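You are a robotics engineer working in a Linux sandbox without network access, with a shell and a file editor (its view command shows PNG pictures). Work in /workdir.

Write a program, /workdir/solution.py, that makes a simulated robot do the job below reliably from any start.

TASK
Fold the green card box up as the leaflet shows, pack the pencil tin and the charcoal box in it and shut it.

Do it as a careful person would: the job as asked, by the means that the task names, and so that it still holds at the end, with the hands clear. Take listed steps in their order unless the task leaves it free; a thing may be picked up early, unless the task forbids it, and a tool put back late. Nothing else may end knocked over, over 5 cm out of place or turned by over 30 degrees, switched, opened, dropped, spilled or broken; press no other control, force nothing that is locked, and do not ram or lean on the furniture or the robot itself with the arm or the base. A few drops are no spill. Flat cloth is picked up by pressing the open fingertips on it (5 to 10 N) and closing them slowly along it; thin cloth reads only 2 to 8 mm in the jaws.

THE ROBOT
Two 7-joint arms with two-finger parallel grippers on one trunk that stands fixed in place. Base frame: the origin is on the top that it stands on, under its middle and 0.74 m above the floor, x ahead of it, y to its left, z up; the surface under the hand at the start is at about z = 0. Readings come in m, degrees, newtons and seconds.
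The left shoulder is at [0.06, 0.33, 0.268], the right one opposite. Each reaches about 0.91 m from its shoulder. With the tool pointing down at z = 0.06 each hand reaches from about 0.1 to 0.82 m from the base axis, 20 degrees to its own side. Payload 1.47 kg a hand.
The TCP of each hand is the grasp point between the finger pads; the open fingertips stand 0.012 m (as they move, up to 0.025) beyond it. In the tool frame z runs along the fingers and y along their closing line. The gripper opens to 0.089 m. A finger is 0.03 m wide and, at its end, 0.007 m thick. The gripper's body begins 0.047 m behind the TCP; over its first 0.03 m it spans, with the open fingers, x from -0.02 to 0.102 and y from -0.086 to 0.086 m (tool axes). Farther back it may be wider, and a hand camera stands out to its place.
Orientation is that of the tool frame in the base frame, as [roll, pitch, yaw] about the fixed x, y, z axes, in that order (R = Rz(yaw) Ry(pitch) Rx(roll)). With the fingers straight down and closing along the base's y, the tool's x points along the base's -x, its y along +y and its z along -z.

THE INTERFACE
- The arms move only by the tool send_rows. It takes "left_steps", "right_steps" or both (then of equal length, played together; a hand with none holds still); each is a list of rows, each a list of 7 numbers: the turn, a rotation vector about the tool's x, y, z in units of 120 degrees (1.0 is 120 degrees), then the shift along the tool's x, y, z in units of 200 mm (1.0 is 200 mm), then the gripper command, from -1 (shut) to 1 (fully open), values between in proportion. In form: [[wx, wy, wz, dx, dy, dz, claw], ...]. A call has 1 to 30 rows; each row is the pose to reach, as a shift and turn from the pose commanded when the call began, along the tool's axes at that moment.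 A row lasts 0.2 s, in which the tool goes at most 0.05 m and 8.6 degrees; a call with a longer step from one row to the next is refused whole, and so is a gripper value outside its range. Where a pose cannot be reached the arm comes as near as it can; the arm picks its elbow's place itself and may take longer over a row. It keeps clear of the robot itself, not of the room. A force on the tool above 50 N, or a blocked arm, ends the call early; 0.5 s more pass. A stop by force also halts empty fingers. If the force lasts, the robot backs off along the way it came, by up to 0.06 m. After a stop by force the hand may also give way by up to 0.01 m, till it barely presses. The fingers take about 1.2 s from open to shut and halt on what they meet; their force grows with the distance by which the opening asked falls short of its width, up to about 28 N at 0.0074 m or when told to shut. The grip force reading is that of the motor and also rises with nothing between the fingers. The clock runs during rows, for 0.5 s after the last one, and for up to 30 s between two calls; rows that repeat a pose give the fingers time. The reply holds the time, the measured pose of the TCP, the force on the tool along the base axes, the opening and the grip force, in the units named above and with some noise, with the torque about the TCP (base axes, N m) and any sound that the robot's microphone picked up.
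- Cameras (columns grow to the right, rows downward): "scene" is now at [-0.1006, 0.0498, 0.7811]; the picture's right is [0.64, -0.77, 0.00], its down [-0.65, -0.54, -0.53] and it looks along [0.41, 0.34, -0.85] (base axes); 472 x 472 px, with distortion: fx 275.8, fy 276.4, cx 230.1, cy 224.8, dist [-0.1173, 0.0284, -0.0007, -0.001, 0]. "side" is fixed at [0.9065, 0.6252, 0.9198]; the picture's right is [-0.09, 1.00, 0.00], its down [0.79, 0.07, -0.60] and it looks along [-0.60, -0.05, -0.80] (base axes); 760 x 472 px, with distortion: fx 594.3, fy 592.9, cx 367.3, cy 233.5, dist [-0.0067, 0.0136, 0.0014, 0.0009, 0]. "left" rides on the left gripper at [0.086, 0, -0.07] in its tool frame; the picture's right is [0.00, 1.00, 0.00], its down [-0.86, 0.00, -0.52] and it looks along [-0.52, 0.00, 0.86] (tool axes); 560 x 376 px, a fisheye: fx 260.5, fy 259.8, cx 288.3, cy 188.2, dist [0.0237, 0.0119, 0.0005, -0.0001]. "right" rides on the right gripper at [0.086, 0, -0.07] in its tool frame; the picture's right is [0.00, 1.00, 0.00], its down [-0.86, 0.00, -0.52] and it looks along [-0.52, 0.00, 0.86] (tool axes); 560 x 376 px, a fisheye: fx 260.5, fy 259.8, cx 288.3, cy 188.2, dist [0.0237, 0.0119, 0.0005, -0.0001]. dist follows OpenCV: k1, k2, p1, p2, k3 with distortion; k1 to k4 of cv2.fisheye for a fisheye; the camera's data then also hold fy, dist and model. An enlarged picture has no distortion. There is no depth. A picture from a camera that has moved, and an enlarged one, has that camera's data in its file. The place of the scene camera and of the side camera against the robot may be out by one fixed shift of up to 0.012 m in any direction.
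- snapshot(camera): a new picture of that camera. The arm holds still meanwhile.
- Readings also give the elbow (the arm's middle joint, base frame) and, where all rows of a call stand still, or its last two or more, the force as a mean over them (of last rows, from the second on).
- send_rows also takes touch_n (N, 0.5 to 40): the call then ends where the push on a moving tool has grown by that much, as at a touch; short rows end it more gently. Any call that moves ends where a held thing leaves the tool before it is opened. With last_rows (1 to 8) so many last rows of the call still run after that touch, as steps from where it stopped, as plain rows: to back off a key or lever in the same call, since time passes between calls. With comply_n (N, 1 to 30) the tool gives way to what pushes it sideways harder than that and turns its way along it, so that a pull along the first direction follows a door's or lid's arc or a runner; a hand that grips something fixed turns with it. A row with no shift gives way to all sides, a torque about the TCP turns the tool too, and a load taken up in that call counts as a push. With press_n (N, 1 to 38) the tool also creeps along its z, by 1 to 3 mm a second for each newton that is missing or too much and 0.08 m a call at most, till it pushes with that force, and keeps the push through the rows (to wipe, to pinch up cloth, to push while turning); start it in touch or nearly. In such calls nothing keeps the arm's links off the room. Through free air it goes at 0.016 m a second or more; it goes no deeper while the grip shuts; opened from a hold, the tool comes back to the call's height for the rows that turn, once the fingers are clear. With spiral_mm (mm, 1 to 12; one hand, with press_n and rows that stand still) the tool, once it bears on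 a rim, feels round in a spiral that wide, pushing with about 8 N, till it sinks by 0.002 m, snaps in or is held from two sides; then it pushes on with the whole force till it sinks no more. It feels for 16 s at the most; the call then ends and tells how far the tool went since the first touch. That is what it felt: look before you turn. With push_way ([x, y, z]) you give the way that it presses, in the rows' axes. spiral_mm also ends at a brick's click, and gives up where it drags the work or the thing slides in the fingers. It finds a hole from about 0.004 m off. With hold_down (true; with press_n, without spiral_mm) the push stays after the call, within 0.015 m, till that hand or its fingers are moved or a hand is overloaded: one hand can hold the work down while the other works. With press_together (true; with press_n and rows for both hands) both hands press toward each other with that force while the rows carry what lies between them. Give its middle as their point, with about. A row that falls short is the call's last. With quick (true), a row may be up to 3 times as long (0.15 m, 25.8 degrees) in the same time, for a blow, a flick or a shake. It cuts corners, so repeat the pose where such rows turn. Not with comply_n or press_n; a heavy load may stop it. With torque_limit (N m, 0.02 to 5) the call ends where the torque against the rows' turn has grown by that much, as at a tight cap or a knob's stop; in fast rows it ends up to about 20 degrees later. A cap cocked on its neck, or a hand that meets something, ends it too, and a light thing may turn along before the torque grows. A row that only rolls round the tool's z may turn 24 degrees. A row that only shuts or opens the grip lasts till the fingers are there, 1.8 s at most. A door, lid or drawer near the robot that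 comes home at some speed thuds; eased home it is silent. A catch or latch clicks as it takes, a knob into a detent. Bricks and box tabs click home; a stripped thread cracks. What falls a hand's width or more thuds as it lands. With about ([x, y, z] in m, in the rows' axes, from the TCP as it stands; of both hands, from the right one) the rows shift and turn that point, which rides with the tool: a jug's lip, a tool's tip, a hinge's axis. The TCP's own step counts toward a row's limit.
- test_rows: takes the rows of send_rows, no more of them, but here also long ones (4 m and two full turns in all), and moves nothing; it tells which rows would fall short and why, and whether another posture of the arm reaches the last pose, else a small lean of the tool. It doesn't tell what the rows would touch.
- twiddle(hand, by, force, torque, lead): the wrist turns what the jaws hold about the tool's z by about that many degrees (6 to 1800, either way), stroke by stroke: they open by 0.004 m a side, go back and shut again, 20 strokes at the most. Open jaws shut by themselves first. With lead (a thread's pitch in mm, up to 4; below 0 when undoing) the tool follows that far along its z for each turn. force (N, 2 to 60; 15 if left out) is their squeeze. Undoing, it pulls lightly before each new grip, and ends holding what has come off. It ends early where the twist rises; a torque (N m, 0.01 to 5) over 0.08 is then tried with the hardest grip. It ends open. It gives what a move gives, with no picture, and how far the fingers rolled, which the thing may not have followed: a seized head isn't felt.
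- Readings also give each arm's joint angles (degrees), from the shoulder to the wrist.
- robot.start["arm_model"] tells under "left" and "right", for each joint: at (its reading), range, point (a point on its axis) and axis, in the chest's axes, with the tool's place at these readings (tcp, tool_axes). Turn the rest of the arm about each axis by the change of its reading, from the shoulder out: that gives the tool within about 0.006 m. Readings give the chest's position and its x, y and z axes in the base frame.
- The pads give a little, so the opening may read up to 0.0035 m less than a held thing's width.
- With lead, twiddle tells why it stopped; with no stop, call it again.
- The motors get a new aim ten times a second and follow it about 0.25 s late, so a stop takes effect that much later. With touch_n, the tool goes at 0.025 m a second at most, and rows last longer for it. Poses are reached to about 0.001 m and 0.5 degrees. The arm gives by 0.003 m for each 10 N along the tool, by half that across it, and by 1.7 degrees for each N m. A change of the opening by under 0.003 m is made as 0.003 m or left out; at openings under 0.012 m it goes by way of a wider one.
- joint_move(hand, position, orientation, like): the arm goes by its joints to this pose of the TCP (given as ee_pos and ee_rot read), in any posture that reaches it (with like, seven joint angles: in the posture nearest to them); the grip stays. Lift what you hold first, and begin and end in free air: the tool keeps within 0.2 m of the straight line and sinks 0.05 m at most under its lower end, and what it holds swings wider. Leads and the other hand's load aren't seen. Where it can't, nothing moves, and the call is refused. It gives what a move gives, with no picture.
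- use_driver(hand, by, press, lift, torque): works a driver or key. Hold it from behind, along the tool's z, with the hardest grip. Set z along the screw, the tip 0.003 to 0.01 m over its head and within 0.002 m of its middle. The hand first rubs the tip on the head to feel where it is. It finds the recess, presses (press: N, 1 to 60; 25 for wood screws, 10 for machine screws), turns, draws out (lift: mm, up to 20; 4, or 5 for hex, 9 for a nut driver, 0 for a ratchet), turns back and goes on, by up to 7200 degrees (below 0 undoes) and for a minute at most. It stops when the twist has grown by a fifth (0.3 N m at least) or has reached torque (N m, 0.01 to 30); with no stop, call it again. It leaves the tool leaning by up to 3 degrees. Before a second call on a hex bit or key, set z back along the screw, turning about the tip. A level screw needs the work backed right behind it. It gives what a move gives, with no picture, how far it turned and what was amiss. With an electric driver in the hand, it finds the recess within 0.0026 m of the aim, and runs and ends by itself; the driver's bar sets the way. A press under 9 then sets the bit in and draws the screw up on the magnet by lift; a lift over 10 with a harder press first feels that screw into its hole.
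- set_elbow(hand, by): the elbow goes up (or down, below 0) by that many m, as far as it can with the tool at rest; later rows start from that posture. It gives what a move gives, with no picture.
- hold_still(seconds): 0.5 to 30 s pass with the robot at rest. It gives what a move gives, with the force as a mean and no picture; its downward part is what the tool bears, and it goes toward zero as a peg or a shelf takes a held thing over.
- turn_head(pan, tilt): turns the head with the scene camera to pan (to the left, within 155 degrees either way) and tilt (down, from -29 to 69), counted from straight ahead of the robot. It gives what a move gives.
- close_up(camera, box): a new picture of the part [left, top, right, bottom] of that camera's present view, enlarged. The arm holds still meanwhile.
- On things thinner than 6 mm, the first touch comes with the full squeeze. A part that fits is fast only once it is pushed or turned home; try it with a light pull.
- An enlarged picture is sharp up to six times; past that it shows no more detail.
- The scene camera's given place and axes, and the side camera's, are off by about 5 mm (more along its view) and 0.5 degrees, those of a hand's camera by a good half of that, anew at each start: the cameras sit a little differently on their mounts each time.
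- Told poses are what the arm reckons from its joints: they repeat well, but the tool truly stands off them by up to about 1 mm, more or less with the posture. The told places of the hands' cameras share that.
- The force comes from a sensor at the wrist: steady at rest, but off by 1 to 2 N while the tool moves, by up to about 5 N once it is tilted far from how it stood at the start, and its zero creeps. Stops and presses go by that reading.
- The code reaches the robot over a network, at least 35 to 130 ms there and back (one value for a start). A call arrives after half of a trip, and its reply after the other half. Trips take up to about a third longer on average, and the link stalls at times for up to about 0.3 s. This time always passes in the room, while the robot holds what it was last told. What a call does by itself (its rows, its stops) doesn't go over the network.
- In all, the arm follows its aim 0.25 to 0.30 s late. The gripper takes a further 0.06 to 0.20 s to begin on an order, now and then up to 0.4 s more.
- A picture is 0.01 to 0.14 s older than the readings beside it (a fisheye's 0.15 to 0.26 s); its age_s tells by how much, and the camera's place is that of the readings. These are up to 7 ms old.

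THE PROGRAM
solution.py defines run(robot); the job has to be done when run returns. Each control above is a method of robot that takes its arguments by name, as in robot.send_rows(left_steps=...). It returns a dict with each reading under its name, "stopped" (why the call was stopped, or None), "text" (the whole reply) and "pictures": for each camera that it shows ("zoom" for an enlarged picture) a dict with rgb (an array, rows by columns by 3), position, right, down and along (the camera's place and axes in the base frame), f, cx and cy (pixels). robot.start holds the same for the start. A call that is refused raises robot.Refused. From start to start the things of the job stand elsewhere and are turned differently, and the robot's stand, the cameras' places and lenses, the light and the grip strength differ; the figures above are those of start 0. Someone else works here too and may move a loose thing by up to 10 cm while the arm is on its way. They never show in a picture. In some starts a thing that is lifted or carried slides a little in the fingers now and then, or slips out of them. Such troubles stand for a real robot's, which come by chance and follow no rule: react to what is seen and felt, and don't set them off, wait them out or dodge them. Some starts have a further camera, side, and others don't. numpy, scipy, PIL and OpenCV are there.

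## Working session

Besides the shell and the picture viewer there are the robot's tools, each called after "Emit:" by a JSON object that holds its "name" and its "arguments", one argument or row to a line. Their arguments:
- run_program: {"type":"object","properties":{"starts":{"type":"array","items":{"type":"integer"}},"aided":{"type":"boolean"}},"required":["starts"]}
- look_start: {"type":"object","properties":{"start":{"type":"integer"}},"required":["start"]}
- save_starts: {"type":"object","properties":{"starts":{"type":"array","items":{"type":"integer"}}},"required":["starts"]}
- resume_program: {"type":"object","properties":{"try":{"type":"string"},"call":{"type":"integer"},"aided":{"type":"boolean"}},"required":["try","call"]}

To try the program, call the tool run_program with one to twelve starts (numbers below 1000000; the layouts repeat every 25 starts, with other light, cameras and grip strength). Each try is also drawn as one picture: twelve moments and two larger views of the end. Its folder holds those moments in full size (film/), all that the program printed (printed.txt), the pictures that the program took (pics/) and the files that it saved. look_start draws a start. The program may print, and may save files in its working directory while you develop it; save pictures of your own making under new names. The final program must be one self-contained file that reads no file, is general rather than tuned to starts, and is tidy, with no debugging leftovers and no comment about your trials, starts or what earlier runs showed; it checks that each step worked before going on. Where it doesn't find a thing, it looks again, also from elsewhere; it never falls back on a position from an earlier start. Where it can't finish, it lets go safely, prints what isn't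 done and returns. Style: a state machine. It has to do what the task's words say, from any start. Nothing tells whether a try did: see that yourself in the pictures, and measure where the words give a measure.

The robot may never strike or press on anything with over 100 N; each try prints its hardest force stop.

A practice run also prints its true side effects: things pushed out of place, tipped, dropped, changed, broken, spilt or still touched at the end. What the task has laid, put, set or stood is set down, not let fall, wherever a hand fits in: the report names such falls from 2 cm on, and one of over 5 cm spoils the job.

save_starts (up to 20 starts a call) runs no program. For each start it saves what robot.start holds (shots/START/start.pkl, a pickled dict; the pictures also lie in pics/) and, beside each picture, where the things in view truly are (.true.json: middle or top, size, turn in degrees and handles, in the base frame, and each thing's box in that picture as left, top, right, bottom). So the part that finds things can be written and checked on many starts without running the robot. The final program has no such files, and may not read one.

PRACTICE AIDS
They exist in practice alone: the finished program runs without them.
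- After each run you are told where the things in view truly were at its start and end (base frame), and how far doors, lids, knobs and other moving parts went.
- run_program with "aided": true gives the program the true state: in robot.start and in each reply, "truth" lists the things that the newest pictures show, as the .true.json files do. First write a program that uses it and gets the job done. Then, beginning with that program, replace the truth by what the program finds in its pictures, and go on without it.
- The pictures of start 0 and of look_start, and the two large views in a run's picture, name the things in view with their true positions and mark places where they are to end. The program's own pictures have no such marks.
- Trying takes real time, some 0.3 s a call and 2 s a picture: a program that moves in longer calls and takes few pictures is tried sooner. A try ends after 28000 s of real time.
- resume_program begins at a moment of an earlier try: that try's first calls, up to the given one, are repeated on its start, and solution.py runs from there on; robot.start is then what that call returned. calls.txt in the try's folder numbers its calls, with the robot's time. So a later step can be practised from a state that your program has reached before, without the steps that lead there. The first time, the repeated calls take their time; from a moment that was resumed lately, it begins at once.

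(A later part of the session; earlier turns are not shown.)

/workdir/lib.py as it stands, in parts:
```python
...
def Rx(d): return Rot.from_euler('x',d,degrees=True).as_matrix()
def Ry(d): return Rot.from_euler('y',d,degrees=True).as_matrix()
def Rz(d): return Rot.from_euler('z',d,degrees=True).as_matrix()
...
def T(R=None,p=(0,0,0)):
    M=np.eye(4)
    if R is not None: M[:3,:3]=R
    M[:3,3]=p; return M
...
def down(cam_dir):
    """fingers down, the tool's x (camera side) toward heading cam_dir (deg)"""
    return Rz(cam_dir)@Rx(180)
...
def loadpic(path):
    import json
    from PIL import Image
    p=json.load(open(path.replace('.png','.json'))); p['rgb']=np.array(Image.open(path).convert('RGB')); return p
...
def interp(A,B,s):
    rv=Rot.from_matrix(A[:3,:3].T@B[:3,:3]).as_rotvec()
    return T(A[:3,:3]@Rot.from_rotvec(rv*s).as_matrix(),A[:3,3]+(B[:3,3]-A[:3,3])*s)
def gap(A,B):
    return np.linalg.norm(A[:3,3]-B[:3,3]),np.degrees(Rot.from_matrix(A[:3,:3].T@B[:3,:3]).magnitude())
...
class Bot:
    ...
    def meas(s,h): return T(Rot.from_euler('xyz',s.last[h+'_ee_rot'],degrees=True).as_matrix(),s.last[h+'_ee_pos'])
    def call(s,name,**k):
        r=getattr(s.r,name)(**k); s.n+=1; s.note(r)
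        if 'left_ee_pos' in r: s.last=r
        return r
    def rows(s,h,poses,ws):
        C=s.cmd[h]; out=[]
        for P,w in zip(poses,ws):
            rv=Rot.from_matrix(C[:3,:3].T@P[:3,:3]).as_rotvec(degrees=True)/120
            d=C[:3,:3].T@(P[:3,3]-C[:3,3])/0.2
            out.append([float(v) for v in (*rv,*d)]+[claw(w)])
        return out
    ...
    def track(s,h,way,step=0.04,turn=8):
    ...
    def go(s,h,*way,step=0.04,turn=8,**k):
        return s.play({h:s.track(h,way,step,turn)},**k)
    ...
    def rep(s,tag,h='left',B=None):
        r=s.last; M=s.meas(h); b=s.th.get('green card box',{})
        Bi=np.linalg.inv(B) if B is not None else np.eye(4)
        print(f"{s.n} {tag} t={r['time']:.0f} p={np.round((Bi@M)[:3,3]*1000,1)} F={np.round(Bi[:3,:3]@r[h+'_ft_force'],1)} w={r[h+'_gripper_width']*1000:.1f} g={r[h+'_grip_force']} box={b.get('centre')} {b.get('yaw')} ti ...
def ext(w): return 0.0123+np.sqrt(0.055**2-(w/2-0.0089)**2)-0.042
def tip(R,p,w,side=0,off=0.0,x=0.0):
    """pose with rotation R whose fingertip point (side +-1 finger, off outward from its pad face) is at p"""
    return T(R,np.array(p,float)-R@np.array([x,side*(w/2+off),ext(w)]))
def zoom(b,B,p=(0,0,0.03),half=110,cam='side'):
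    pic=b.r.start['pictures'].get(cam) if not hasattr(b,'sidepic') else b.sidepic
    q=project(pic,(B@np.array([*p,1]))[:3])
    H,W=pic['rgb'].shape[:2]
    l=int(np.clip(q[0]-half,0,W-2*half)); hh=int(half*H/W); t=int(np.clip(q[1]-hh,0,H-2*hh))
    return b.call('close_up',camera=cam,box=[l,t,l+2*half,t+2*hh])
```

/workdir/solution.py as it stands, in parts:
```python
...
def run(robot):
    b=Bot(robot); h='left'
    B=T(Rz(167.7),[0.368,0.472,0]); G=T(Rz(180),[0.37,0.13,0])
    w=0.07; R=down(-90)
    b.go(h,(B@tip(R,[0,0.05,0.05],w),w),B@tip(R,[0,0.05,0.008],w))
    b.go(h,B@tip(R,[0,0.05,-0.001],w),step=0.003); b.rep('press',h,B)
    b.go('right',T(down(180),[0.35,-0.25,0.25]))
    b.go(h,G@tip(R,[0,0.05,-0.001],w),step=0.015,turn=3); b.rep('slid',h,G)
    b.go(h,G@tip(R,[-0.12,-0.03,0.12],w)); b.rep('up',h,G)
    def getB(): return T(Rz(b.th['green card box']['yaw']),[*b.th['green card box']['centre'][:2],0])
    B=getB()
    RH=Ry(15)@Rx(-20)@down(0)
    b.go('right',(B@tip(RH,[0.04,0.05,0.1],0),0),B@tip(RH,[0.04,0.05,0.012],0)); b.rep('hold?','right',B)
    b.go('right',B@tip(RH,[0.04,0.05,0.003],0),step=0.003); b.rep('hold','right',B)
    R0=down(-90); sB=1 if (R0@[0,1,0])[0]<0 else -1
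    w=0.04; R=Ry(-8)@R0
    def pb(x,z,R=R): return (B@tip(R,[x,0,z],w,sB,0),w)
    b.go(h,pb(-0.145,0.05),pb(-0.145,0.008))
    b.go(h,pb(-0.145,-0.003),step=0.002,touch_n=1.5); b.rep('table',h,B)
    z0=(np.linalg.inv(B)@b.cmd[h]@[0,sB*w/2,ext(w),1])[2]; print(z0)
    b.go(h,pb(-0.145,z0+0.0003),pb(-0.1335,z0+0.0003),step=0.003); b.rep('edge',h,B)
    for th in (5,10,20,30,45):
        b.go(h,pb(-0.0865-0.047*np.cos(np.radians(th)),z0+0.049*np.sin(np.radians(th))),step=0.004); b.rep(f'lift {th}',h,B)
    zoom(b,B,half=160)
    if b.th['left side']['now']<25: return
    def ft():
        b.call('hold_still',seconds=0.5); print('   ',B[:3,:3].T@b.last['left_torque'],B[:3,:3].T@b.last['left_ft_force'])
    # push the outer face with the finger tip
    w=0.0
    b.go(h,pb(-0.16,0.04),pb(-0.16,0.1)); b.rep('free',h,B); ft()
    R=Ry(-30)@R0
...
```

```bash
cd /workdir; python3 - <<'E'
s=open('solution.py').read()
a=s.index("    b.go(h,B@tip(R,[0,0.05,-0.001],w),step=0.003)"); c=s.index("    def getB()")
s=s[:a]+'''    b.go(h,B@tip(R,[0,0.05,0.001],w),step=0.003); b.rep('press',h,B)
    for k,st in ((0.25,0.006),(0.5,0.012),(0.75,0.02),(1,0.03)):
        Bk=interp(B,G,k); b.go(h,Bk@tip(R,[0,0.05,0.001],w),step=st,turn=3); b.rep('slid',h,Bk)
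    b.go(h,G@tip(R,[0,0.05,0.03],w),G@tip(R,[-0.12,-0.03,0.12],w)); b.rep('up',h,G)
'''+s[c:]
s=s.replace("[0.04,0.05,0.003]","[0.01,0.04,-0.002]").replace("[0.04,0.05,","[0.01,0.04,").replace("-0.1335","-0.131").replace("0.047*np.cos","0.0445*np.cos")
open('solution.py','w').write(s)
E
```

```text
(no output)
```

Emit:
{"name": "run_program", "arguments": {
  "starts": [10],
  "aided": true
}}

```text
start 10: the program ran to its end; ended at 37 s after 21 calls; force stops 1, the hardest at 66 N; side effects: none; picture: runs/014_start10/film.png
truly, at the start (base frame, m): green card box middle [0.368, 0.472, 0.002], turned 168.0 degrees; pencil tin middle [0.614, 0.692, 0.009], turned -17.0 degrees; green card box inside top [0.368, 0.47, 0.003], turned 168.0 degrees; charcoal box middle [0.121, 0.204, 0.009], turned -1.0 degrees; green card box lid flap middle [0.303, 0.175, 0.002], turned to 0.0 degrees (shut 90.0, open 0.0); green card box left lid wing middle [0.422, 0.244, 0.002], turned to 0.0 degrees (shut 90.0, open 0.0); green card box front wall middle [0.391, 0.575, 0.002], turned to -0.0 degrees (shut 90.0, open 0.0); green card box wall top middle [0.397, 0.603, 0.002], turned to -0.0 degrees (shut 90.0, open 0.0); green card box right front ear middle [0.282, 0.6, 0.002], turned to -0.0 degrees (shut 90.0, open 0.0); green card box right side middle [0.259, 0.495, 0.002], turned to 0.0 degrees (shut 90.0, open 0.0); green card box inner wall middle [0.402, 0.629, 0.002], turned to 0.0 degrees (shut 90.0, open 0.0); green card box left front ear middle [0.499, 0.553, 0.002], turned to -0.0 degrees (shut 90.0, open 0.0); green card box left side middle [0.477, 0.448, 0.002], turned to 0.0 degrees (shut 90.0, open 0.0); green card box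 lid middle [0.324, 0.269, 0.002], turned to 0.0 degrees (shut 90.0, open 0.0); green card box back wall middle [0.345, 0.368, 0.002], turned to -0.0 degrees (shut 90.0, open 0.0); green card box leaflet middle [0.694, 0.276, 0.133], turned -121.0 degrees
truly, at the end (base frame, m): green card box middle [0.379, 0.261, 0.002], turned 175.0 degrees; pencil tin middle [0.614, 0.692, 0.009], turned -17.0 degrees; green card box inside top [0.379, 0.259, 0.003], turned 175.0 degrees; charcoal box middle [0.121, 0.204, 0.009], turned -1.0 degrees; green card box left side middle [0.49, 0.25, 0.002], turned to -0.0 degrees (shut 90.0, open 0.0); green card box left back ear middle [0.48, 0.145, 0.002], turned to 0.3 degrees (shut 90.0, open 0.0); green card box back wall middle [0.369, 0.155, 0.002], turned to 0.0 degrees (shut 90.0, open 0.0); green card box left front ear middle [0.5, 0.357, 0.002], turned to 0.1 degrees (shut 90.0, open 0.0); green card box front wall middle [0.389, 0.367, 0.002], turned to 0.0 degrees (shut 90.0, open 0.0); green card box left lid wing middle [0.46, 0.042, 0.002], turned to 0.5 degrees (shut 90.0, open 0.0); green card box wall top middle [0.392, 0.395, 0.002], turned to 0.0 degrees (shut 90.0, open 0.0); green card box lid middle [0.36, 0.055, 0.002], turned to -0.0 degrees (shut 90.0, open 0.0); green card box right side middle [0.269, 0.272, 0.002], turned to 0.4 degrees (shut 90.0, open 0.0); green card box inner wall middle [0.395, 0.422, 0.002], turned to 0.0 degrees (shut 90.0, open 0.0); green card box right back ear middle [0.259, 0.166, 0.002], turned to 0.3 degrees (shut 90.0, open 0.0); green card box leaflet middle [0.695, 0.276, 0.133], turned -121.0 degrees
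truly, parts that move: green card box lid flap turns from 90 (shut) to 0 (open) degrees: 0 at the start, 0 to 0.5 on the way, 0.5 at the end; green card box left lid wing turns from 90 (shut) to 0 (open) degrees: 0 at the start, 0 to 0.5 on the way, 0.5 at the end; green card box front wall turns from 90 (shut) to 0 (open) degrees: -0 at the start, -0 to -0 on the way, 0 at the end; green card box wall top turns from 90 (shut) to 0 (open) degrees: -0 at the start, -0 to -0 on the way, 0 at the end; green card box right front ear turns from 90 (shut) to 0 (open) degrees: -0 at the start, -0 to -0 on the way, -0 at the end; green card box right side turns from 90 (shut) to 0 (open) degrees: 0 at the start, 0 to 0.4 on the way, 0.4 at the end; green card box inner wall turns from 90 (shut) to 0 (open) degrees: 0 at the start, 0 to 0 on the way, 0 at the end; green card box left front ear turns from 90 (shut) to 0 (open) degrees: -0 at the start, -0 to 0.1 on the way, 0.1 at the end
3 press t=6 p=[-0.3 49.7 21.5] F=[1.  0.9 5.9] w=70.5 g=1.6 box=[0.368, 0.472, 0.002] 168.0 tilt=0 |  
4 slid t=9 p=[-0.3 49.5 21.5] F=[ 0.5 -2.9  7. ] w=70.9 g=1.7 box=[0.366, 0.404, 0.002] 170.0 tilt=0 |  
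5 slid t=11 p=[-0.1 49.3 21.3] F=[ 1.  -3.2  7.8] w=70.9 g=1.7 box=[0.364, 0.346, 0.002] 172.0 tilt=0 |  
6 slid t=13 p=[ 0.2 50.4 21. ] F=[ 0.1 -3.   7.1] w=70.9 g=2.0 box=[0.366, 0.288, 0.002] 172.0 tilt=0 |  
7 slid t=14 p=[ 0.6 49.8 20.7] F=[ 0.4 -2.4  6.3] w=70.9 g=1.6 box=[0.368, 0.236, 0.002] 172.0 tilt=0 |  
8 up t=15 p=[-40.9  22.7  79.4] F=[ 0.2 -0.3 -0.1] w=69.9 g=0.1 box=[0.368, 0.236, 0.002] 172.0 tilt=0 |  
10 hold? t=18 p=[-119.   198.   247.2] F=[ 0.1 -0.1 -0.1] w=0.0 g=14.5 box=[0.368, 0.236, 0.002] 172.0 tilt=0 |  
11 hold t=20 p=[-116.3  203.   235.1] F=[ 0.1  0.2 -0.1] w=0.0 g=16.0 box=[0.368, 0.236, 0.002] 172.0 tilt=0 |  
13 table t=23 p=[-68.7  66.7  25.9] F=[ 0.4 -0.8  3. ] w=40.9 g=0.0 box=[0.371, 0.243, 0.002] 172.0 tilt=0 | LBE=1 LS=1 stopped in row 3 (left hand): the force on the tool changed by as much as was asked; the commanded pose now lies on the row's line, as far along as the tool got
-0.0005841945697022399
15 edge t=31 p=[-117.9    1.    29.6] F=[-3.1  0.1  6.8] w=40.5 g=1.4 box=[0.383, 0.261, 0.002] 174.0 tilt=0 |  
16 lift 5 t=32 p=[-114.7    0.5   29.9] F=[-1.6  0.1  2.5] w=40.5 g=1.3 box=[0.38, 0.261, 0.002] 175.0 tilt=0 |  
17 lift 10 t=33 p=[-113.3    0.8   32.8] F=[ 0.2  0.3 -0.3] w=40.1 g=0.0 box=[0.379, 0.261, 0.002] 175.0 tilt=0 |  
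18 lift 20 t=34 p=[-111.1    1.    41. ] F=[0.3 0.1 0. ] w=40.1 g=0.0 box=[0.379, 0.261, 0.002] 175.0 tilt=0 |  
19 lift 30 t=35 p=[-107.7    0.5   49.2] F=[ 0.4 -0.1 -0.3] w=40.1 g=0.0 box=[0.379, 0.261, 0.002] 175.0 tilt=0 |  
20 lift 45 t=37 p=[-101.     0.6   59.6] F=[ 0.1  0.3 -0.1] w=40.1 g=0.2 box=[0.379, 0.261, 0.002] 175.0 tilt=0 |
```

```bash
cd /workdir; cat runs/014_start10/calls.txt | head -12
cat >> lib.py <<'E'
def _chk(s,h,tol=0.006):
    d,a=gap(s.cmd[h],s.meas(h))
    if d>tol or a>4 or (s.last['stopped'] and 'as much as' not in s.last['stopped']):
        print('NOT REACHED',h,round(d,4),round(a,1),s.last['text'][-300:]); raise SystemExit
Bot.chk=_chk
E
cat > solution.py <<'E'
import sys; sys.path.insert(0,'/workdir')
from lib import *
def run(robot):
    b=Bot(robot); h='left'; b.sidepic=loadpic('/workdir/shots/10/pics/000_side.png')
    def getB(): return T(Rz(b.th['green card box']['yaw']),[*b.th['green card box']['centre'][:2],0])
    B=getB()
    R0=down(-90); sB=1 if (R0@[0,1,0])[0]<0 else -1
    w=0.04; R=Ry(-8)@R0
    def pb(x,z,R=R,y=-0.03): return (B@tip(R,[x,y,z],w,sB,0),w)
    b.go(h,pb(-0.15,0.1)); b.chk(h)
    RH=Ry(20)@Rx(-25)@down(0)
    b.go('right',(B@tip(RH,[0.0,0.05,0.1],0),0),B@tip(RH,[0.0,0.05,0.014],0)); b.rep('hold?','right',B); b.chk('right')
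    b.go('right',B@tip(RH,[0.0,0.05,0.002],0),step=0.003); b.rep('hold','right',B)
    b.go(h,pb(-0.145,0.008));b.chk(h)
    b.go(h,pb(-0.145,-0.003),step=0.002,touch_n=1.5); b.rep('table',h,B)
    z0=(np.linalg.inv(B)@b.cmd[h]@[0,sB*w/2,ext(w),1])[2]; print(z0)
    b.go(h,pb(-0.145,z0+0.0003),pb(-0.131,z0+0.0003),step=0.003); b.rep('edge',h,B)
    for th in (5,10,20,30,45):
        b.go(h,pb(-0.0865-0.0445*np.cos(np.radians(th)),z0+0.049*np.sin(np.radians(th))),step=0.004); b.rep(f'lift {th}',h,B)
    zoom(b,B,half=160)
    if b.th['left side']['now']<25: return
    def ft():
        b.call('hold_still',seconds=0.5); print('   ',B[:3,:3].T@b.last['left_torque'],B[:3,:3].T@b.last['left_ft_force'])
    b.go(h,pb(-0.16,0.04)); b.rep('free',h,B); ft()
    R=Ry(-30)@R0
    def face(th,r=0.035,o=0.0015):
        t=np.radians(th); return (B@tip(R,[-0.0865-r*np.cos(t)-o*np.sin(t),-0.03,0.0015+r*np.sin(t)-o*np.cos(t)],0,-sB,0.006),0)
    th0=b.th['left side']['now']
    b.go(h,(B@tip(R,[-0.17,-0.03,0.04],0),0),(B@tip(R,[-0.165,-0.03,0.007],0),0),(B@tip(R,[-0.14,-0.03,0.007],0),0),step=0.02); b.rep('under',h,B)
    for TH in (45,60,90,110,130):
        b.go(h,*[face(t) for t in np.arange(th0+5,TH+1,5)],face(TH)); b.rep(f'push {TH}',h,B); ft(); b.chk(h)
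        b.go(h,*[face(t) for t in np.arange(TH,max(TH-60,15),-10)]); b.rep(f'back',h,B); th0=b.th['left side']['now']-10
    zoom(b,B,half=160)
E
```

```text
1 2.4 s send_rows
2 4.2 s send_rows
3 5.5 s send_rows
4 9.1 s send_rows
5 11.3 s send_rows
6 12.9 s send_rows
7 14.1 s send_rows
8 15.3 s send_rows
9 16.7 s send_rows
10 18.1 s send_rows
11 19.7 s send_rows
12 21.6 s send_rows
```

Emit:
{"name": "resume_program", "arguments": {
  "try": "014_start10",
  "call": 8,
  "aided": true
}}

```text
start 10: the program ran to its end; ended at 17 s after 1 calls; force stops 0; side effects: none; picture: runs/015_start10/film.png
truly, at the start (base frame, m): green card box middle [0.368, 0.472, 0.002], turned 168.0 degrees; pencil tin middle [0.614, 0.692, 0.009], turned -17.0 degrees; green card box inside top [0.368, 0.47, 0.003], turned 168.0 degrees; charcoal box middle [0.121, 0.204, 0.009], turned -1.0 degrees; green card box lid flap middle [0.303, 0.175, 0.002], turned to 0.0 degrees (shut 90.0, open 0.0); green card box left lid wing middle [0.422, 0.244, 0.002], turned to 0.0 degrees (shut 90.0, open 0.0); green card box front wall middle [0.391, 0.575, 0.002], turned to -0.0 degrees (shut 90.0, open 0.0); green card box wall top middle [0.397, 0.603, 0.002], turned to -0.0 degrees (shut 90.0, open 0.0); green card box right front ear middle [0.282, 0.6, 0.002], turned to -0.0 degrees (shut 90.0, open 0.0); green card box right side middle [0.259, 0.495, 0.002], turned to 0.0 degrees (shut 90.0, open 0.0); green card box inner wall middle [0.402, 0.629, 0.002], turned to 0.0 degrees (shut 90.0, open 0.0); green card box left front ear middle [0.499, 0.553, 0.002], turned to -0.0 degrees (shut 90.0, open 0.0); green card box left side middle [0.477, 0.448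, 0.002], turned to 0.0 degrees (shut 90.0, open 0.0); green card box lid middle [0.324, 0.269, 0.002], turned to 0.0 degrees (shut 90.0, open 0.0); green card box back wall middle [0.345, 0.368, 0.002], turned to -0.0 degrees (shut 90.0, open 0.0); green card box leaflet middle [0.694, 0.276, 0.133], turned -121.0 degrees
truly, at the end (base frame, m): green card box middle [0.368, 0.236, 0.002], turned 172.0 degrees; pencil tin middle [0.614, 0.692, 0.009], turned -17.0 degrees; green card box inside top [0.368, 0.235, 0.003], turned 172.0 degrees; charcoal box middle [0.121, 0.204, 0.009], turned -1.0 degrees; green card box left back ear middle [0.463, 0.116, 0.002], turned to 0.3 degrees (shut 90.0, open 0.0); green card box back wall middle [0.353, 0.131, 0.002], turned to -0.0 degrees (shut 90.0, open 0.0); green card box left lid wing middle [0.438, 0.014, 0.002], turned to 0.5 degrees (shut 90.0, open 0.0); green card box lid middle [0.339, 0.031, 0.002], turned to 0.0 degrees (shut 90.0, open 0.0); green card box left side middle [0.478, 0.221, 0.002], turned to 0.3 degrees (shut 90.0, open 0.0); green card box right back ear middle [0.243, 0.147, 0.002], turned to 0.3 degrees (shut 90.0, open 0.0); green card box right lid wing middle [0.238, 0.042, 0.002], turned to 0.5 degrees (shut 90.0, open 0.0); green card box lid flap middle [0.325, -0.064, 0.002], turned to 0.5 degrees (shut 90.0, open 0.0); green card box right side middle [0.258, 0.252, 0.002], turned to 0.4 degrees (shut 90.0, open 0.0); green card box left front ear middle [0.493, 0.327, 0.002], turned to -0.0 degrees (shut 90.0, open 0.0); green card box front wall middle [0.383, 0.342, 0.002], turned to -0.0 degrees (shut 90.0, open 0.0); green card box wall top middle [0.387, 0.369, 0.002],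 turned to 0.0 degrees (shut 90.0, open 0.0)
truly, parts that move: green card box lid flap turns from 90 (shut) to 0 (open) degrees: 0 at the start, 0 to 0.5 on the way, 0.5 at the end; green card box left lid wing turns from 90 (shut) to 0 (open) degrees: 0 at the start, 0 to 0.5 on the way, 0.5 at the end; green card box front wall turns from 90 (shut) to 0 (open) degrees: -0 at the start, -0 to -0 on the way, -0 at the end; green card box wall top turns from 90 (shut) to 0 (open) degrees: -0 at the start, -0 to -0 on the way, 0 at the end; green card box right front ear turns from 90 (shut) to 0 (open) degrees: -0 at the start, -0 to -0 on the way, -0 at the end; green card box right side turns from 90 (shut) to 0 (open) degrees: 0 at the start, 0 to 0.4 on the way, 0.4 at the end; green card box inner wall turns from 90 (shut) to 0 (open) degrees: 0 at the start, 0 to 0 on the way, 0 at the end; green card box left front ear turns from 90 (shut) to 0 (open) degrees: -0 at the start, -0 to -0 on the way, -0 at the end
NOT REACHED left 0.1726 11.4 .0
right_joint angles: [33.9, 12.3, 8.8, 96.4, -2.0, 71.4, -136.9]
right_elbow: [0.1498, -0.2598, 0.5431]
left joints allow a turn about the tool's z of: [250.0, -50.0]
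chest position: [-0.0, -0.0001, 0.268]
chest axes: [[1.0, 0.0, 0.0], [0.0, 1.0, 0.0], [0.0, 0.0, 1.0]]
head pan, tilt: [53.8, 51.4]
```

```bash
cd /workdir; python3 - <<'E'
s=open('solution.py').read()
s=s.replace("    b.go(h,pb(-0.15,0.1)); b.chk(h)","""    tr=b.track(h,[pb(-0.15,0.1)]); r=b.call('test_rows',left_steps=b.rows(h,[p for p,w in tr],[w for p,w in tr])); print(r['text'],r.keys())
    b.go('right',T(down(180),[0.38,-0.25,0.28])); b.chk('right')
    b.go(h,pb(-0.15,0.1)); b.chk(h)""")
open('solution.py','w').write(s)
E
```

```text
(no output)
```

Emit:
{"name": "resume_program", "arguments": {
  "try": "014_start10",
  "call": 8,
  "aided": true
}}

```text
start 10: the program ran to its end; ended at 39 s after 17 calls; force stops 0; side effects: kit box is still touched; picture: runs/016_start10/film.png
truly, at the start (base frame, m): green card box middle [0.368, 0.472, 0.002], turned 168.0 degrees; pencil tin middle [0.614, 0.692, 0.009], turned -17.0 degrees; green card box inside top [0.368, 0.47, 0.003], turned 168.0 degrees; charcoal box middle [0.121, 0.204, 0.009], turned -1.0 degrees; green card box lid flap middle [0.303, 0.175, 0.002], turned to 0.0 degrees (shut 90.0, open 0.0); green card box left lid wing middle [0.422, 0.244, 0.002], turned to 0.0 degrees (shut 90.0, open 0.0); green card box front wall middle [0.391, 0.575, 0.002], turned to -0.0 degrees (shut 90.0, open 0.0); green card box wall top middle [0.397, 0.603, 0.002], turned to -0.0 degrees (shut 90.0, open 0.0); green card box right front ear middle [0.282, 0.6, 0.002], turned to -0.0 degrees (shut 90.0, open 0.0); green card box right side middle [0.259, 0.495, 0.002], turned to 0.0 degrees (shut 90.0, open 0.0); green card box inner wall middle [0.402, 0.629, 0.002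], turned to 0.0 degrees (shut 90.0, open 0.0); green card box left front ear middle [0.499, 0.553, 0.002], turned to -0.0 degrees (shut 90.0, open 0.0); green card box left side middle [0.477, 0.448, 0.002], turned to 0.0 degrees (shut 90.0, open 0.0); green card box lid middle [0.324, 0.269, 0.002], turned to 0.0 degrees (shut 90.0, open 0.0); green card box back wall middle [0.345, 0.368, 0.002], turned to -0.0 degrees (shut 90.0, open 0.0); green card box leaflet middle [0.694, 0.276, 0.133], turned -121.0 degrees
truly, at the end (base frame, m): green card box middle [0.364, 0.238, 0.002], turned 173.0 degrees; pencil tin middle [0.614, 0.692, 0.009], turned -17.0 degrees; green card box inside top [0.364, 0.236, 0.003], turned 173.0 degrees; charcoal box middle [0.121, 0.204, 0.009], turned -1.0 degrees; green card box back wall middle [0.351, 0.132, 0.002], turned to 0.0 degrees (shut 90.0, open 0.0); green card box left side middle [0.475, 0.224, 0.002], turned to 0.8 degrees (shut 90.0, open 0.0); green card box left front ear middle [0.488, 0.33, 0.002], turned to -0.0 degrees (shut 90.0, open 0.0); green card box right back ear middle [0.241, 0.147, 0.002], turned to 0.3 degrees (shut 90.0, open 0.0); green card box right side middle [0.254, 0.252, 0.002], turned to 0.4 degrees (shut 90.0, open 0.0); green card box left back ear middle [0.461, 0.119, 0.002], turned to 0.3 degrees (shut 90.0, open 0.0); green card box front wall middle [0.378, 0.343, 0.002], turned to 0.0 degrees (shut 90.0, open 0.0); green card box lid middle [0.338, 0.032, 0.002], turned to -0.0 degrees (shut 90.0, open 0.0); green card box wall top middle [0.382, 0.371, 0.002], turned to 0.0 degrees (shut 90.0, open 0.0); green card box inner wall middle [0.385, 0.398, 0.002], turned to 0.0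 degrees (shut 90.0, open 0.0); green card box right lid wing middle [0.237, 0.042, 0.002], turned to 0.5 degrees (shut 90.0, open 0.0); green card box left lid wing middle [0.437, 0.016, 0.002], turned to 0.5 degrees (shut 90.0, open 0.0)
truly, parts that move: green card box lid flap turns from 90 (shut) to 0 (open) degrees: 0 at the start, 0 to 0.5 on the way, 0.5 at the end; green card box left lid wing turns from 90 (shut) to 0 (open) degrees: 0 at the start, 0 to 0.5 on the way, 0.5 at the end; green card box front wall turns from 90 (shut) to 0 (open) degrees: -0 at the start, -0 to -0 on the way, 0 at the end; green card box wall top turns from 90 (shut) to 0 (open) degrees: -0 at the start, -0 to -0 on the way, 0 at the end; green card box right front ear turns from 90 (shut) to 0 (open) degrees: -0 at the start, -0 to -0 on the way, -0 at the end; green card box right side turns from 90 (shut) to 0 (open) degrees: 0 at the start, 0 to 0.4 on the way, 0.4 at the end; green card box inner wall turns from 90 (shut) to 0 (open) degrees: 0 at the start, 0 to 0 on the way, 0 at the end; green card box left front ear turns from 90 (shut) to 0 (open) degrees: -0 at the start, -0 to -0 on the way, -0 at the end
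left hand would fall short: row 1, 2, 3, 4, 5 (row 1: the arm would meet the other arm; short by 0.033 m and 2.0 degrees; another posture of the arm reaches the last pose) dict_keys(['stopped', 'text', 'left hand would fall short', 'truth', 'pictures'])
7 hold? t=26 p=[ 7.3 60.9 34.7] F=[-0.   0.2 -0.1] w=0.0 g=22.4 box=[0.368, 0.236, 0.002] 172.0 tilt=0 |  
8 hold t=27 p=[ 6.5 59.6 29.1] F=[ 1.3  3.6 11.2] w=0.0 g=22.3 box=[0.368, 0.237, 0.002] 172.0 tilt=0 |  
10 table t=31 p=[-129.3  -30.    27.5] F=[0.6 0.8 0.9] w=39.5 g=0.1 box=[0.369, 0.238, 0.002] 172.0 tilt=0 |  stopped in row 6 (left hand): the force on the tool changed by as much as was asked; the commanded pose now lies on the row's line, as far along as the tool got
0.0008410319565393225
11 edge t=33 p=[-115.2  -30.9   28.2] F=[-2.5 -1.  -0.2] w=40.5 g=1.2 box=[0.365, 0.238, 0.002] 172.0 tilt=0 | LS=1 
12 lift 5 t=34 p=[-113.6  -30.1   32.1] F=[-0.2  0.3  0.2] w=39.5 g=0.0 box=[0.364, 0.238, 0.002] 173.0 tilt=0 | LS=1 
13 lift 10 t=35 p=[-113.5  -30.2   36.5] F=[-0.1  0.3 -0.3] w=39.5 g=0.0 box=[0.364, 0.238, 0.002] 173.0 tilt=0 | LS=1 
14 lift 20 t=36 p=[-112.2  -29.7   44.2] F=[ 0.3  0.  -0.1] w=39.5 g=0.1 box=[0.364, 0.238, 0.002] 173.0 tilt=0 | LS=1 
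15 lift 30 t=37 p=[-108.4  -30.2   51.6] F=[ 0.2  0.  -0.2] w=39.5 g=0.0 box=[0.364, 0.238, 0.002] 173.0 tilt=0 | LS=1 
16 lift 45 t=39 p=[-101.4  -30.2   61.6] F=[0.1 0.3 0.3] w=39.5 g=0.2 box=[0.364, 0.238, 0.002] 173.0 tilt=0 | LS=1
```

```bash
cd /workdir; python3 - <<'E'
s=open('solution.py').read()
s=s.replace("    tr=b.track(h,[pb(-0.15,0.1)]); r=b.call('test_rows',left_steps=b.rows(h,[p for p,w in tr],[w for p,w in tr])); print(r['text'],r.keys())\n","")
s=s.replace("-0.03","0.0").replace("[0.0,0.05,0.002]","[0.0,0.0,0.0]").replace("[0.0,0.05,","[0.0,0.0,").replace("Ry(20)@Rx(-25)@down(0)","Rx(-10)@Ry(25)@down(0)")
open('solution.py','w').write(s)
E
```

```text
(no output)
```

Emit:
{"name": "resume_program", "arguments": {
  "try": "014_start10",
  "call": 8,
  "aided": true
}}

```text
start 10: the program ran to its end; ended at 37 s after 16 calls; force stops 0; side effects: kit box is still touched; picture: runs/017_start10/film.png
truly, at the start (base frame, m): green card box middle [0.368, 0.472, 0.002], turned 168.0 degrees; pencil tin middle [0.614, 0.692, 0.009], turned -17.0 degrees; green card box inside top [0.368, 0.47, 0.003], turned 168.0 degrees; charcoal box middle [0.121, 0.204, 0.009], turned -1.0 degrees; green card box lid flap middle [0.303, 0.175, 0.002], turned to 0.0 degrees (shut 90.0, open 0.0); green card box left lid wing middle [0.422, 0.244, 0.002], turned to 0.0 degrees (shut 90.0, open 0.0); green card box front wall middle [0.391, 0.575, 0.002], turned to -0.0 degrees (shut 90.0, open 0.0); green card box wall top middle [0.397, 0.603, 0.002], turned to -0.0 degrees (shut 90.0, open 0.0); green card box right front ear middle [0.282, 0.6, 0.002], turned to -0.0 degrees (shut 90.0, open 0.0); green card box right side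 middle [0.259, 0.495, 0.002], turned to 0.0 degrees (shut 90.0, open 0.0); green card box inner wall middle [0.402, 0.629, 0.002], turned to 0.0 degrees (shut 90.0, open 0.0); green card box left front ear middle [0.499, 0.553, 0.002], turned to -0.0 degrees (shut 90.0, open 0.0); green card box left side middle [0.477, 0.448, 0.002], turned to 0.0 degrees (shut 90.0, open 0.0); green card box lid middle [0.324, 0.269, 0.002], turned to 0.0 degrees (shut 90.0, open 0.0); green card box back wall middle [0.345, 0.368, 0.002], turned to -0.0 degrees (shut 90.0, open 0.0); green card box leaflet middle [0.694, 0.276, 0.133], turned -121.0 degrees
truly, at the end (base frame, m): green card box middle [0.365, 0.238, 0.002], turned 172.0 degrees; pencil tin middle [0.614, 0.692, 0.009], turned -17.0 degrees; green card box inside top [0.365, 0.237, 0.003], turned 172.0 degrees; charcoal box middle [0.121, 0.204, 0.009], turned -1.0 degrees; green card box left side middle [0.475, 0.223, 0.002], turned to 1.2 degrees (shut 90.0, open 0.0); green card box back wall middle [0.35, 0.133, 0.002], turned to 0.0 degrees (shut 90.0, open 0.0); green card box right side middle [0.255, 0.254, 0.002], turned to 0.4 degrees (shut 90.0, open 0.0); green card box front wall middle [0.38, 0.344, 0.002], turned to 0.0 degrees (shut 90.0, open 0.0); green card box left back ear middle [0.46, 0.118, 0.002], turned to 0.3 degrees (shut 90.0, open 0.0); green card box left front ear middle [0.49, 0.329, 0.002], turned to -0.0 degrees (shut 90.0, open 0.0); green card box wall top middle [0.384, 0.371, 0.002], turned to 0.0 degrees (shut 90.0, open 0.0); green card box right back ear middle [0.24, 0.149, 0.002], turned to 0.3 degrees (shut 90.0, open 0.0); green card box right front ear middle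 [0.27, 0.36, 0.002], turned to -0.0 degrees (shut 90.0, open 0.0); green card box inner wall middle [0.387, 0.398, 0.002], turned to 0.0 degrees (shut 90.0, open 0.0); green card box lid middle [0.336, 0.033, 0.002], turned to -0.0 degrees (shut 90.0, open 0.0); green card box left lid wing middle [0.435, 0.016, 0.002], turned to 0.5 degrees (shut 90.0, open 0.0)
truly, parts that move: green card box lid flap turns from 90 (shut) to 0 (open) degrees: 0 at the start, 0 to 0.5 on the way, 0.5 at the end; green card box left lid wing turns from 90 (shut) to 0 (open) degrees: 0 at the start, 0 to 0.5 on the way, 0.5 at the end; green card box front wall turns from 90 (shut) to 0 (open) degrees: -0 at the start, -0 to -0 on the way, 0 at the end; green card box wall top turns from 90 (shut) to 0 (open) degrees: -0 at the start, -0 to -0 on the way, 0 at the end; green card box right front ear turns from 90 (shut) to 0 (open) degrees: -0 at the start, -0 to -0 on the way, -0 at the end; green card box right side turns from 90 (shut) to 0 (open) degrees: 0 at the start, 0 to 0.4 on the way, 0.4 at the end; green card box inner wall turns from 90 (shut) to 0 (open) degrees: 0 at the start, 0 to 0 on the way, 0 at the end; green card box left front ear turns from 90 (shut) to 0 (open) degrees: -0 at the start, -0 to -0 on the way, -0 at the end
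6 hold? t=25 p=[10.6  3.5 36.1] F=[-0.1  0.2  0. ] w=0.0 g=22.6 box=[0.368, 0.236, 0.002] 172.0 tilt=0 |  
7 hold t=27 p=[ 9.6  2.1 31. ] F=[ 1.2  6.1 13.8] w=0.0 g=21.6 box=[0.369, 0.238, 0.002] 172.0 tilt=0 |  
9 table t=30 p=[-129.    -0.5   27.6] F=[0.1 0.1 0.9] w=40.5 g=0.0 box=[0.369, 0.238, 0.002] 172.0 tilt=0 |  stopped in row 6 (left hand): the force on the tool changed by as much as was asked; the commanded pose now lies on the row's line, as far along as the tool got
0.0009410725604593086
10 edge t=31 p=[-114.7    0.6   28.1] F=[-1.7  0.5  0.4] w=40.9 g=0.9 box=[0.365, 0.238, 0.002] 172.0 tilt=0 |  
11 lift 5 t=32 p=[-114.1    0.6   31.2] F=[-0.1  0.6  0.3] w=40.5 g=0.0 box=[0.365, 0.238, 0.002] 172.0 tilt=0 | LS=1 
12 lift 10 t=33 p=[-114.7    0.5   35.7] F=[ 0.1 -0.1 -0.1] w=40.5 g=0.0 box=[0.365, 0.238, 0.002] 172.0 tilt=0 | LS=1 
13 lift 20 t=34 p=[-111.6    0.3   43.8] F=[-0.3  0.1  0.3] w=40.5 g=0.1 box=[0.365, 0.238, 0.002] 172.0 tilt=0 | LS=1 
14 lift 30 t=36 p=[-108.8    0.1   51.6] F=[ 0.2  0.  -0.1] w=40.5 g=0.0 box=[0.365, 0.238, 0.002] 172.0 tilt=0 | LS=1 
15 lift 45 t=37 p=[-101.     0.    62.1] F=[-0.1  0.1 -0.4] w=40.5 g=0.1 box=[0.365, 0.238, 0.002] 172.0 tilt=0 | LS=1
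```

```bash
cd /workdir
cat >> lib.py <<'E'
def _servo(s,h,F,n=4,c=(0.0003,0.0003,0.00035),tol=1.2):
    """shift the commanded pose till the force on the tool (base axes) is F"""
    for i in range(n):
        e=np.array(s.last[h+'_ft_force'])-F
        if np.abs(e).max()<tol: break
        s.go(h,T(p=np.clip(e*c,-0.005,0.005))@s.cmd[h],None)
Bot.servo=_servo
E
python3 - <<'E'
s=open('solution.py').read()
s=s.replace("b.rep('hold','right',B)","b.rep('hold','right',B); b.servo('right',[0,0,25],n=6); b.rep('hold','right',B)")
s=s.replace("b.rep('edge',h,B)","b.rep('edge',h,B); b.rep('hold','right',B)")
s=s.replace("-0.131,","-0.1315,").replace("0.0445*np","0.045*np").replace("(5,10,20,30,45)","(3,6,10,20,30,45)").replace("def pb(x,z,R=R,y=0.0)","def pb(x,z,R=R,y=0.0)").replace("    b.go(h,pb(-0.145,0.008));","    B=getB(); b.go(h,pb(-0.145,0.008));")
open('solution.py','w').write(s)
E
```

```text
(no output)
```

Emit:
{"name": "resume_program", "arguments": {
  "try": "014_start10",
  "call": 8,
  "aided": true
}}

```text
start 10: the program ran to its end; ended at 46 s after 23 calls; force stops 0; side effects: kit box is still touched; picture: runs/018_start10/film.png
truly, at the start (base frame, m): green card box middle [0.368, 0.472, 0.002], turned 168.0 degrees; pencil tin middle [0.614, 0.692, 0.009], turned -17.0 degrees; green card box inside top [0.368, 0.47, 0.003], turned 168.0 degrees; charcoal box middle [0.121, 0.204, 0.009], turned -1.0 degrees; green card box lid flap middle [0.303, 0.175, 0.002], turned to 0.0 degrees (shut 90.0, open 0.0); green card box left lid wing middle [0.422, 0.244, 0.002], turned to 0.0 degrees (shut 90.0, open 0.0); green card box front wall middle [0.391, 0.575, 0.002], turned to -0.0 degrees (shut 90.0, open 0.0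); green card box wall top middle [0.397, 0.603, 0.002], turned to -0.0 degrees (shut 90.0, open 0.0); green card box right front ear middle [0.282, 0.6, 0.002], turned to -0.0 degrees (shut 90.0, open 0.0); green card box right side middle [0.259, 0.495, 0.002], turned to 0.0 degrees (shut 90.0, open 0.0); green card box inner wall middle [0.402, 0.629, 0.002], turned to 0.0 degrees (shut 90.0, open 0.0); green card box left front ear middle [0.499, 0.553, 0.002], turned to -0.0 degrees (shut 90.0, open 0.0); green card box left side middle [0.477, 0.448, 0.002], turned to 0.0 degrees (shut 90.0, open 0.0); green card box lid middle [0.324, 0.269, 0.002], turned to 0.0 degrees (shut 90.0, open 0.0); green card box back wall middle [0.345, 0.368, 0.002], turned to -0.0 degrees (shut 90.0, open 0.0); green card box leaflet middle [0.694, 0.276, 0.133], turned -121.0 degrees
truly, at the end (base frame, m): green card box middle [0.365, 0.238, 0.002], turned 172.0 degrees; pencil tin middle [0.614, 0.692, 0.009], turned -17.0 degrees; green card box inside top [0.364, 0.237, 0.003], turned 172.0 degrees; charcoal box middle [0.121, 0.204, 0.009], turned -1.0 degrees; green card box left side middle [0.475, 0.223, 0.002], turned to 1.1 degrees (shut 90.0, open 0.0); green card box back wall middle [0.35, 0.133, 0.002], turned to 0.0 degrees (shut 90.0, open 0.0); green card box right side middle [0.255, 0.254, 0.002], turned to 0.4 degrees (shut 90.0, open 0.0); green card box front wall middle [0.38, 0.344, 0.002], turned to 0.0 degrees (shut 90.0, open 0.0); green card box left back ear middle [0.46, 0.118, 0.002], turned to 0.3 degrees (shut 90.0, open 0.0); green card box left front ear middle [0.49, 0.329, 0.002], turned to -0.0 degrees (shut 90.0, open 0.0); green card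 box wall top middle [0.384, 0.371, 0.002], turned to 0.0 degrees (shut 90.0, open 0.0); green card box right back ear middle [0.24, 0.149, 0.002], turned to 0.3 degrees (shut 90.0, open 0.0); green card box right front ear middle [0.27, 0.36, 0.002], turned to -0.0 degrees (shut 90.0, open 0.0); green card box inner wall middle [0.387, 0.398, 0.002], turned to 0.0 degrees (shut 90.0, open 0.0); green card box lid middle [0.335, 0.033, 0.002], turned to -0.0 degrees (shut 90.0, open 0.0); green card box left lid wing middle [0.435, 0.016, 0.002], turned to 0.5 degrees (shut 90.0, open 0.0)
truly, parts that move: green card box lid flap turns from 90 (shut) to 0 (open) degrees: 0 at the start, 0 to 0.5 on the way, 0.5 at the end; green card box left lid wing turns from 90 (shut) to 0 (open) degrees: 0 at the start, 0 to 0.5 on the way, 0.5 at the end; green card box front wall turns from 90 (shut) to 0 (open) degrees: -0 at the start, -0 to -0 on the way, 0 at the end; green card box wall top turns from 90 (shut) to 0 (open) degrees: -0 at the start, -0 to -0 on the way, 0 at the end; green card box right front ear turns from 90 (shut) to 0 (open) degrees: -0 at the start, -0 to -0 on the way, -0 at the end; green card box right side turns from 90 (shut) to 0 (open) degrees: 0 at the start, 0 to 0.4 on the way, 0.4 at the end; green card box inner wall turns from 90 (shut) to 0 (open) degrees: 0 at the start, 0 to 0 on the way, 0 at the end; green card box left front ear turns from 90 (shut) to 0 (open) degrees: -0 at the start, -0 to -0 on the way, -0 at the end
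6 hold? t=26 p=[ 9.9  3.2 36.4] F=[-0.1 -0.1 -0.1] w=0.0 g=22.5 box=[0.368, 0.236, 0.002] 172.0 tilt=0 |  
7 hold t=27 p=[ 9.8  2.6 30.7] F=[ 1.2  6.  13.5] w=0.0 g=22.1 box=[0.368, 0.237, 0.002] 172.0 tilt=0 |  
13 hold t=34 p=[ 9.9  2.9 30.4] F=[ 0.2  1.9 24.3] w=0.0 g=22.2 box=[0.368, 0.238, 0.002] 172.0 tilt=0 |  
15 table t=37 p=[-129.6   -0.4   27.3] F=[ 0.7 -0.   0.8] w=40.5 g=0.1 box=[0.368, 0.238, 0.002] 172.0 tilt=0 |  stopped in row 6 (left hand): the force on the tool changed by as much as was asked; the commanded pose now lies on the row's line, as far along as the tool got
0.0006410725604593104
16 edge t=39 p=[-115.9    0.4   28. ] F=[-2.   1.2  0.1] w=40.9 g=1.1 box=[0.365, 0.238, 0.002] 172.0 tilt=0 | LS=1 
16 hold t=39 p=[10.6  4.2 31.4] F=[1.4 0.2 2.4] w=0.0 g=22.9 box=[0.365, 0.238, 0.002] 172.0 tilt=0 | LS=1 
17 lift 3 t=40 p=[-114.4    0.6   29.9] F=[-2.2  0.4 -1. ] w=40.9 g=0.8 box=[0.364, 0.238, 0.002] 172.0 tilt=0 | LS=3 
18 lift 6 t=41 p=[-114.2    0.3   32.2] F=[ 0.2  0.1 -0.1] w=40.5 g=0.1 box=[0.364, 0.238, 0.002] 172.0 tilt=0 | LS=1 
19 lift 10 t=42 p=[-114.2    0.3   35.7] F=[ 0.1  0.  -0.1] w=40.5 g=0.1 box=[0.364, 0.238, 0.002] 172.0 tilt=0 | LS=1 
20 lift 20 t=43 p=[-111.8    0.2   44.2] F=[-0.2 -0.  -0.3] w=40.5 g=0.1 box=[0.364, 0.238, 0.002] 172.0 tilt=0 | LS=1 
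21 lift 30 t=44 p=[-108.8   -0.    52.2] F=[-0.1  0.2  0.3] w=40.5 g=0.0 box=[0.365, 0.238, 0.002] 172.0 tilt=0 | LS=1 
22 lift 45 t=46 p=[-100.9   -0.3   62. ] F=[0.4 0.5 0.2] w=40.5 g=0.1 box=[0.365, 0.238, 0.002] 172.0 tilt=0 | LS=1
```

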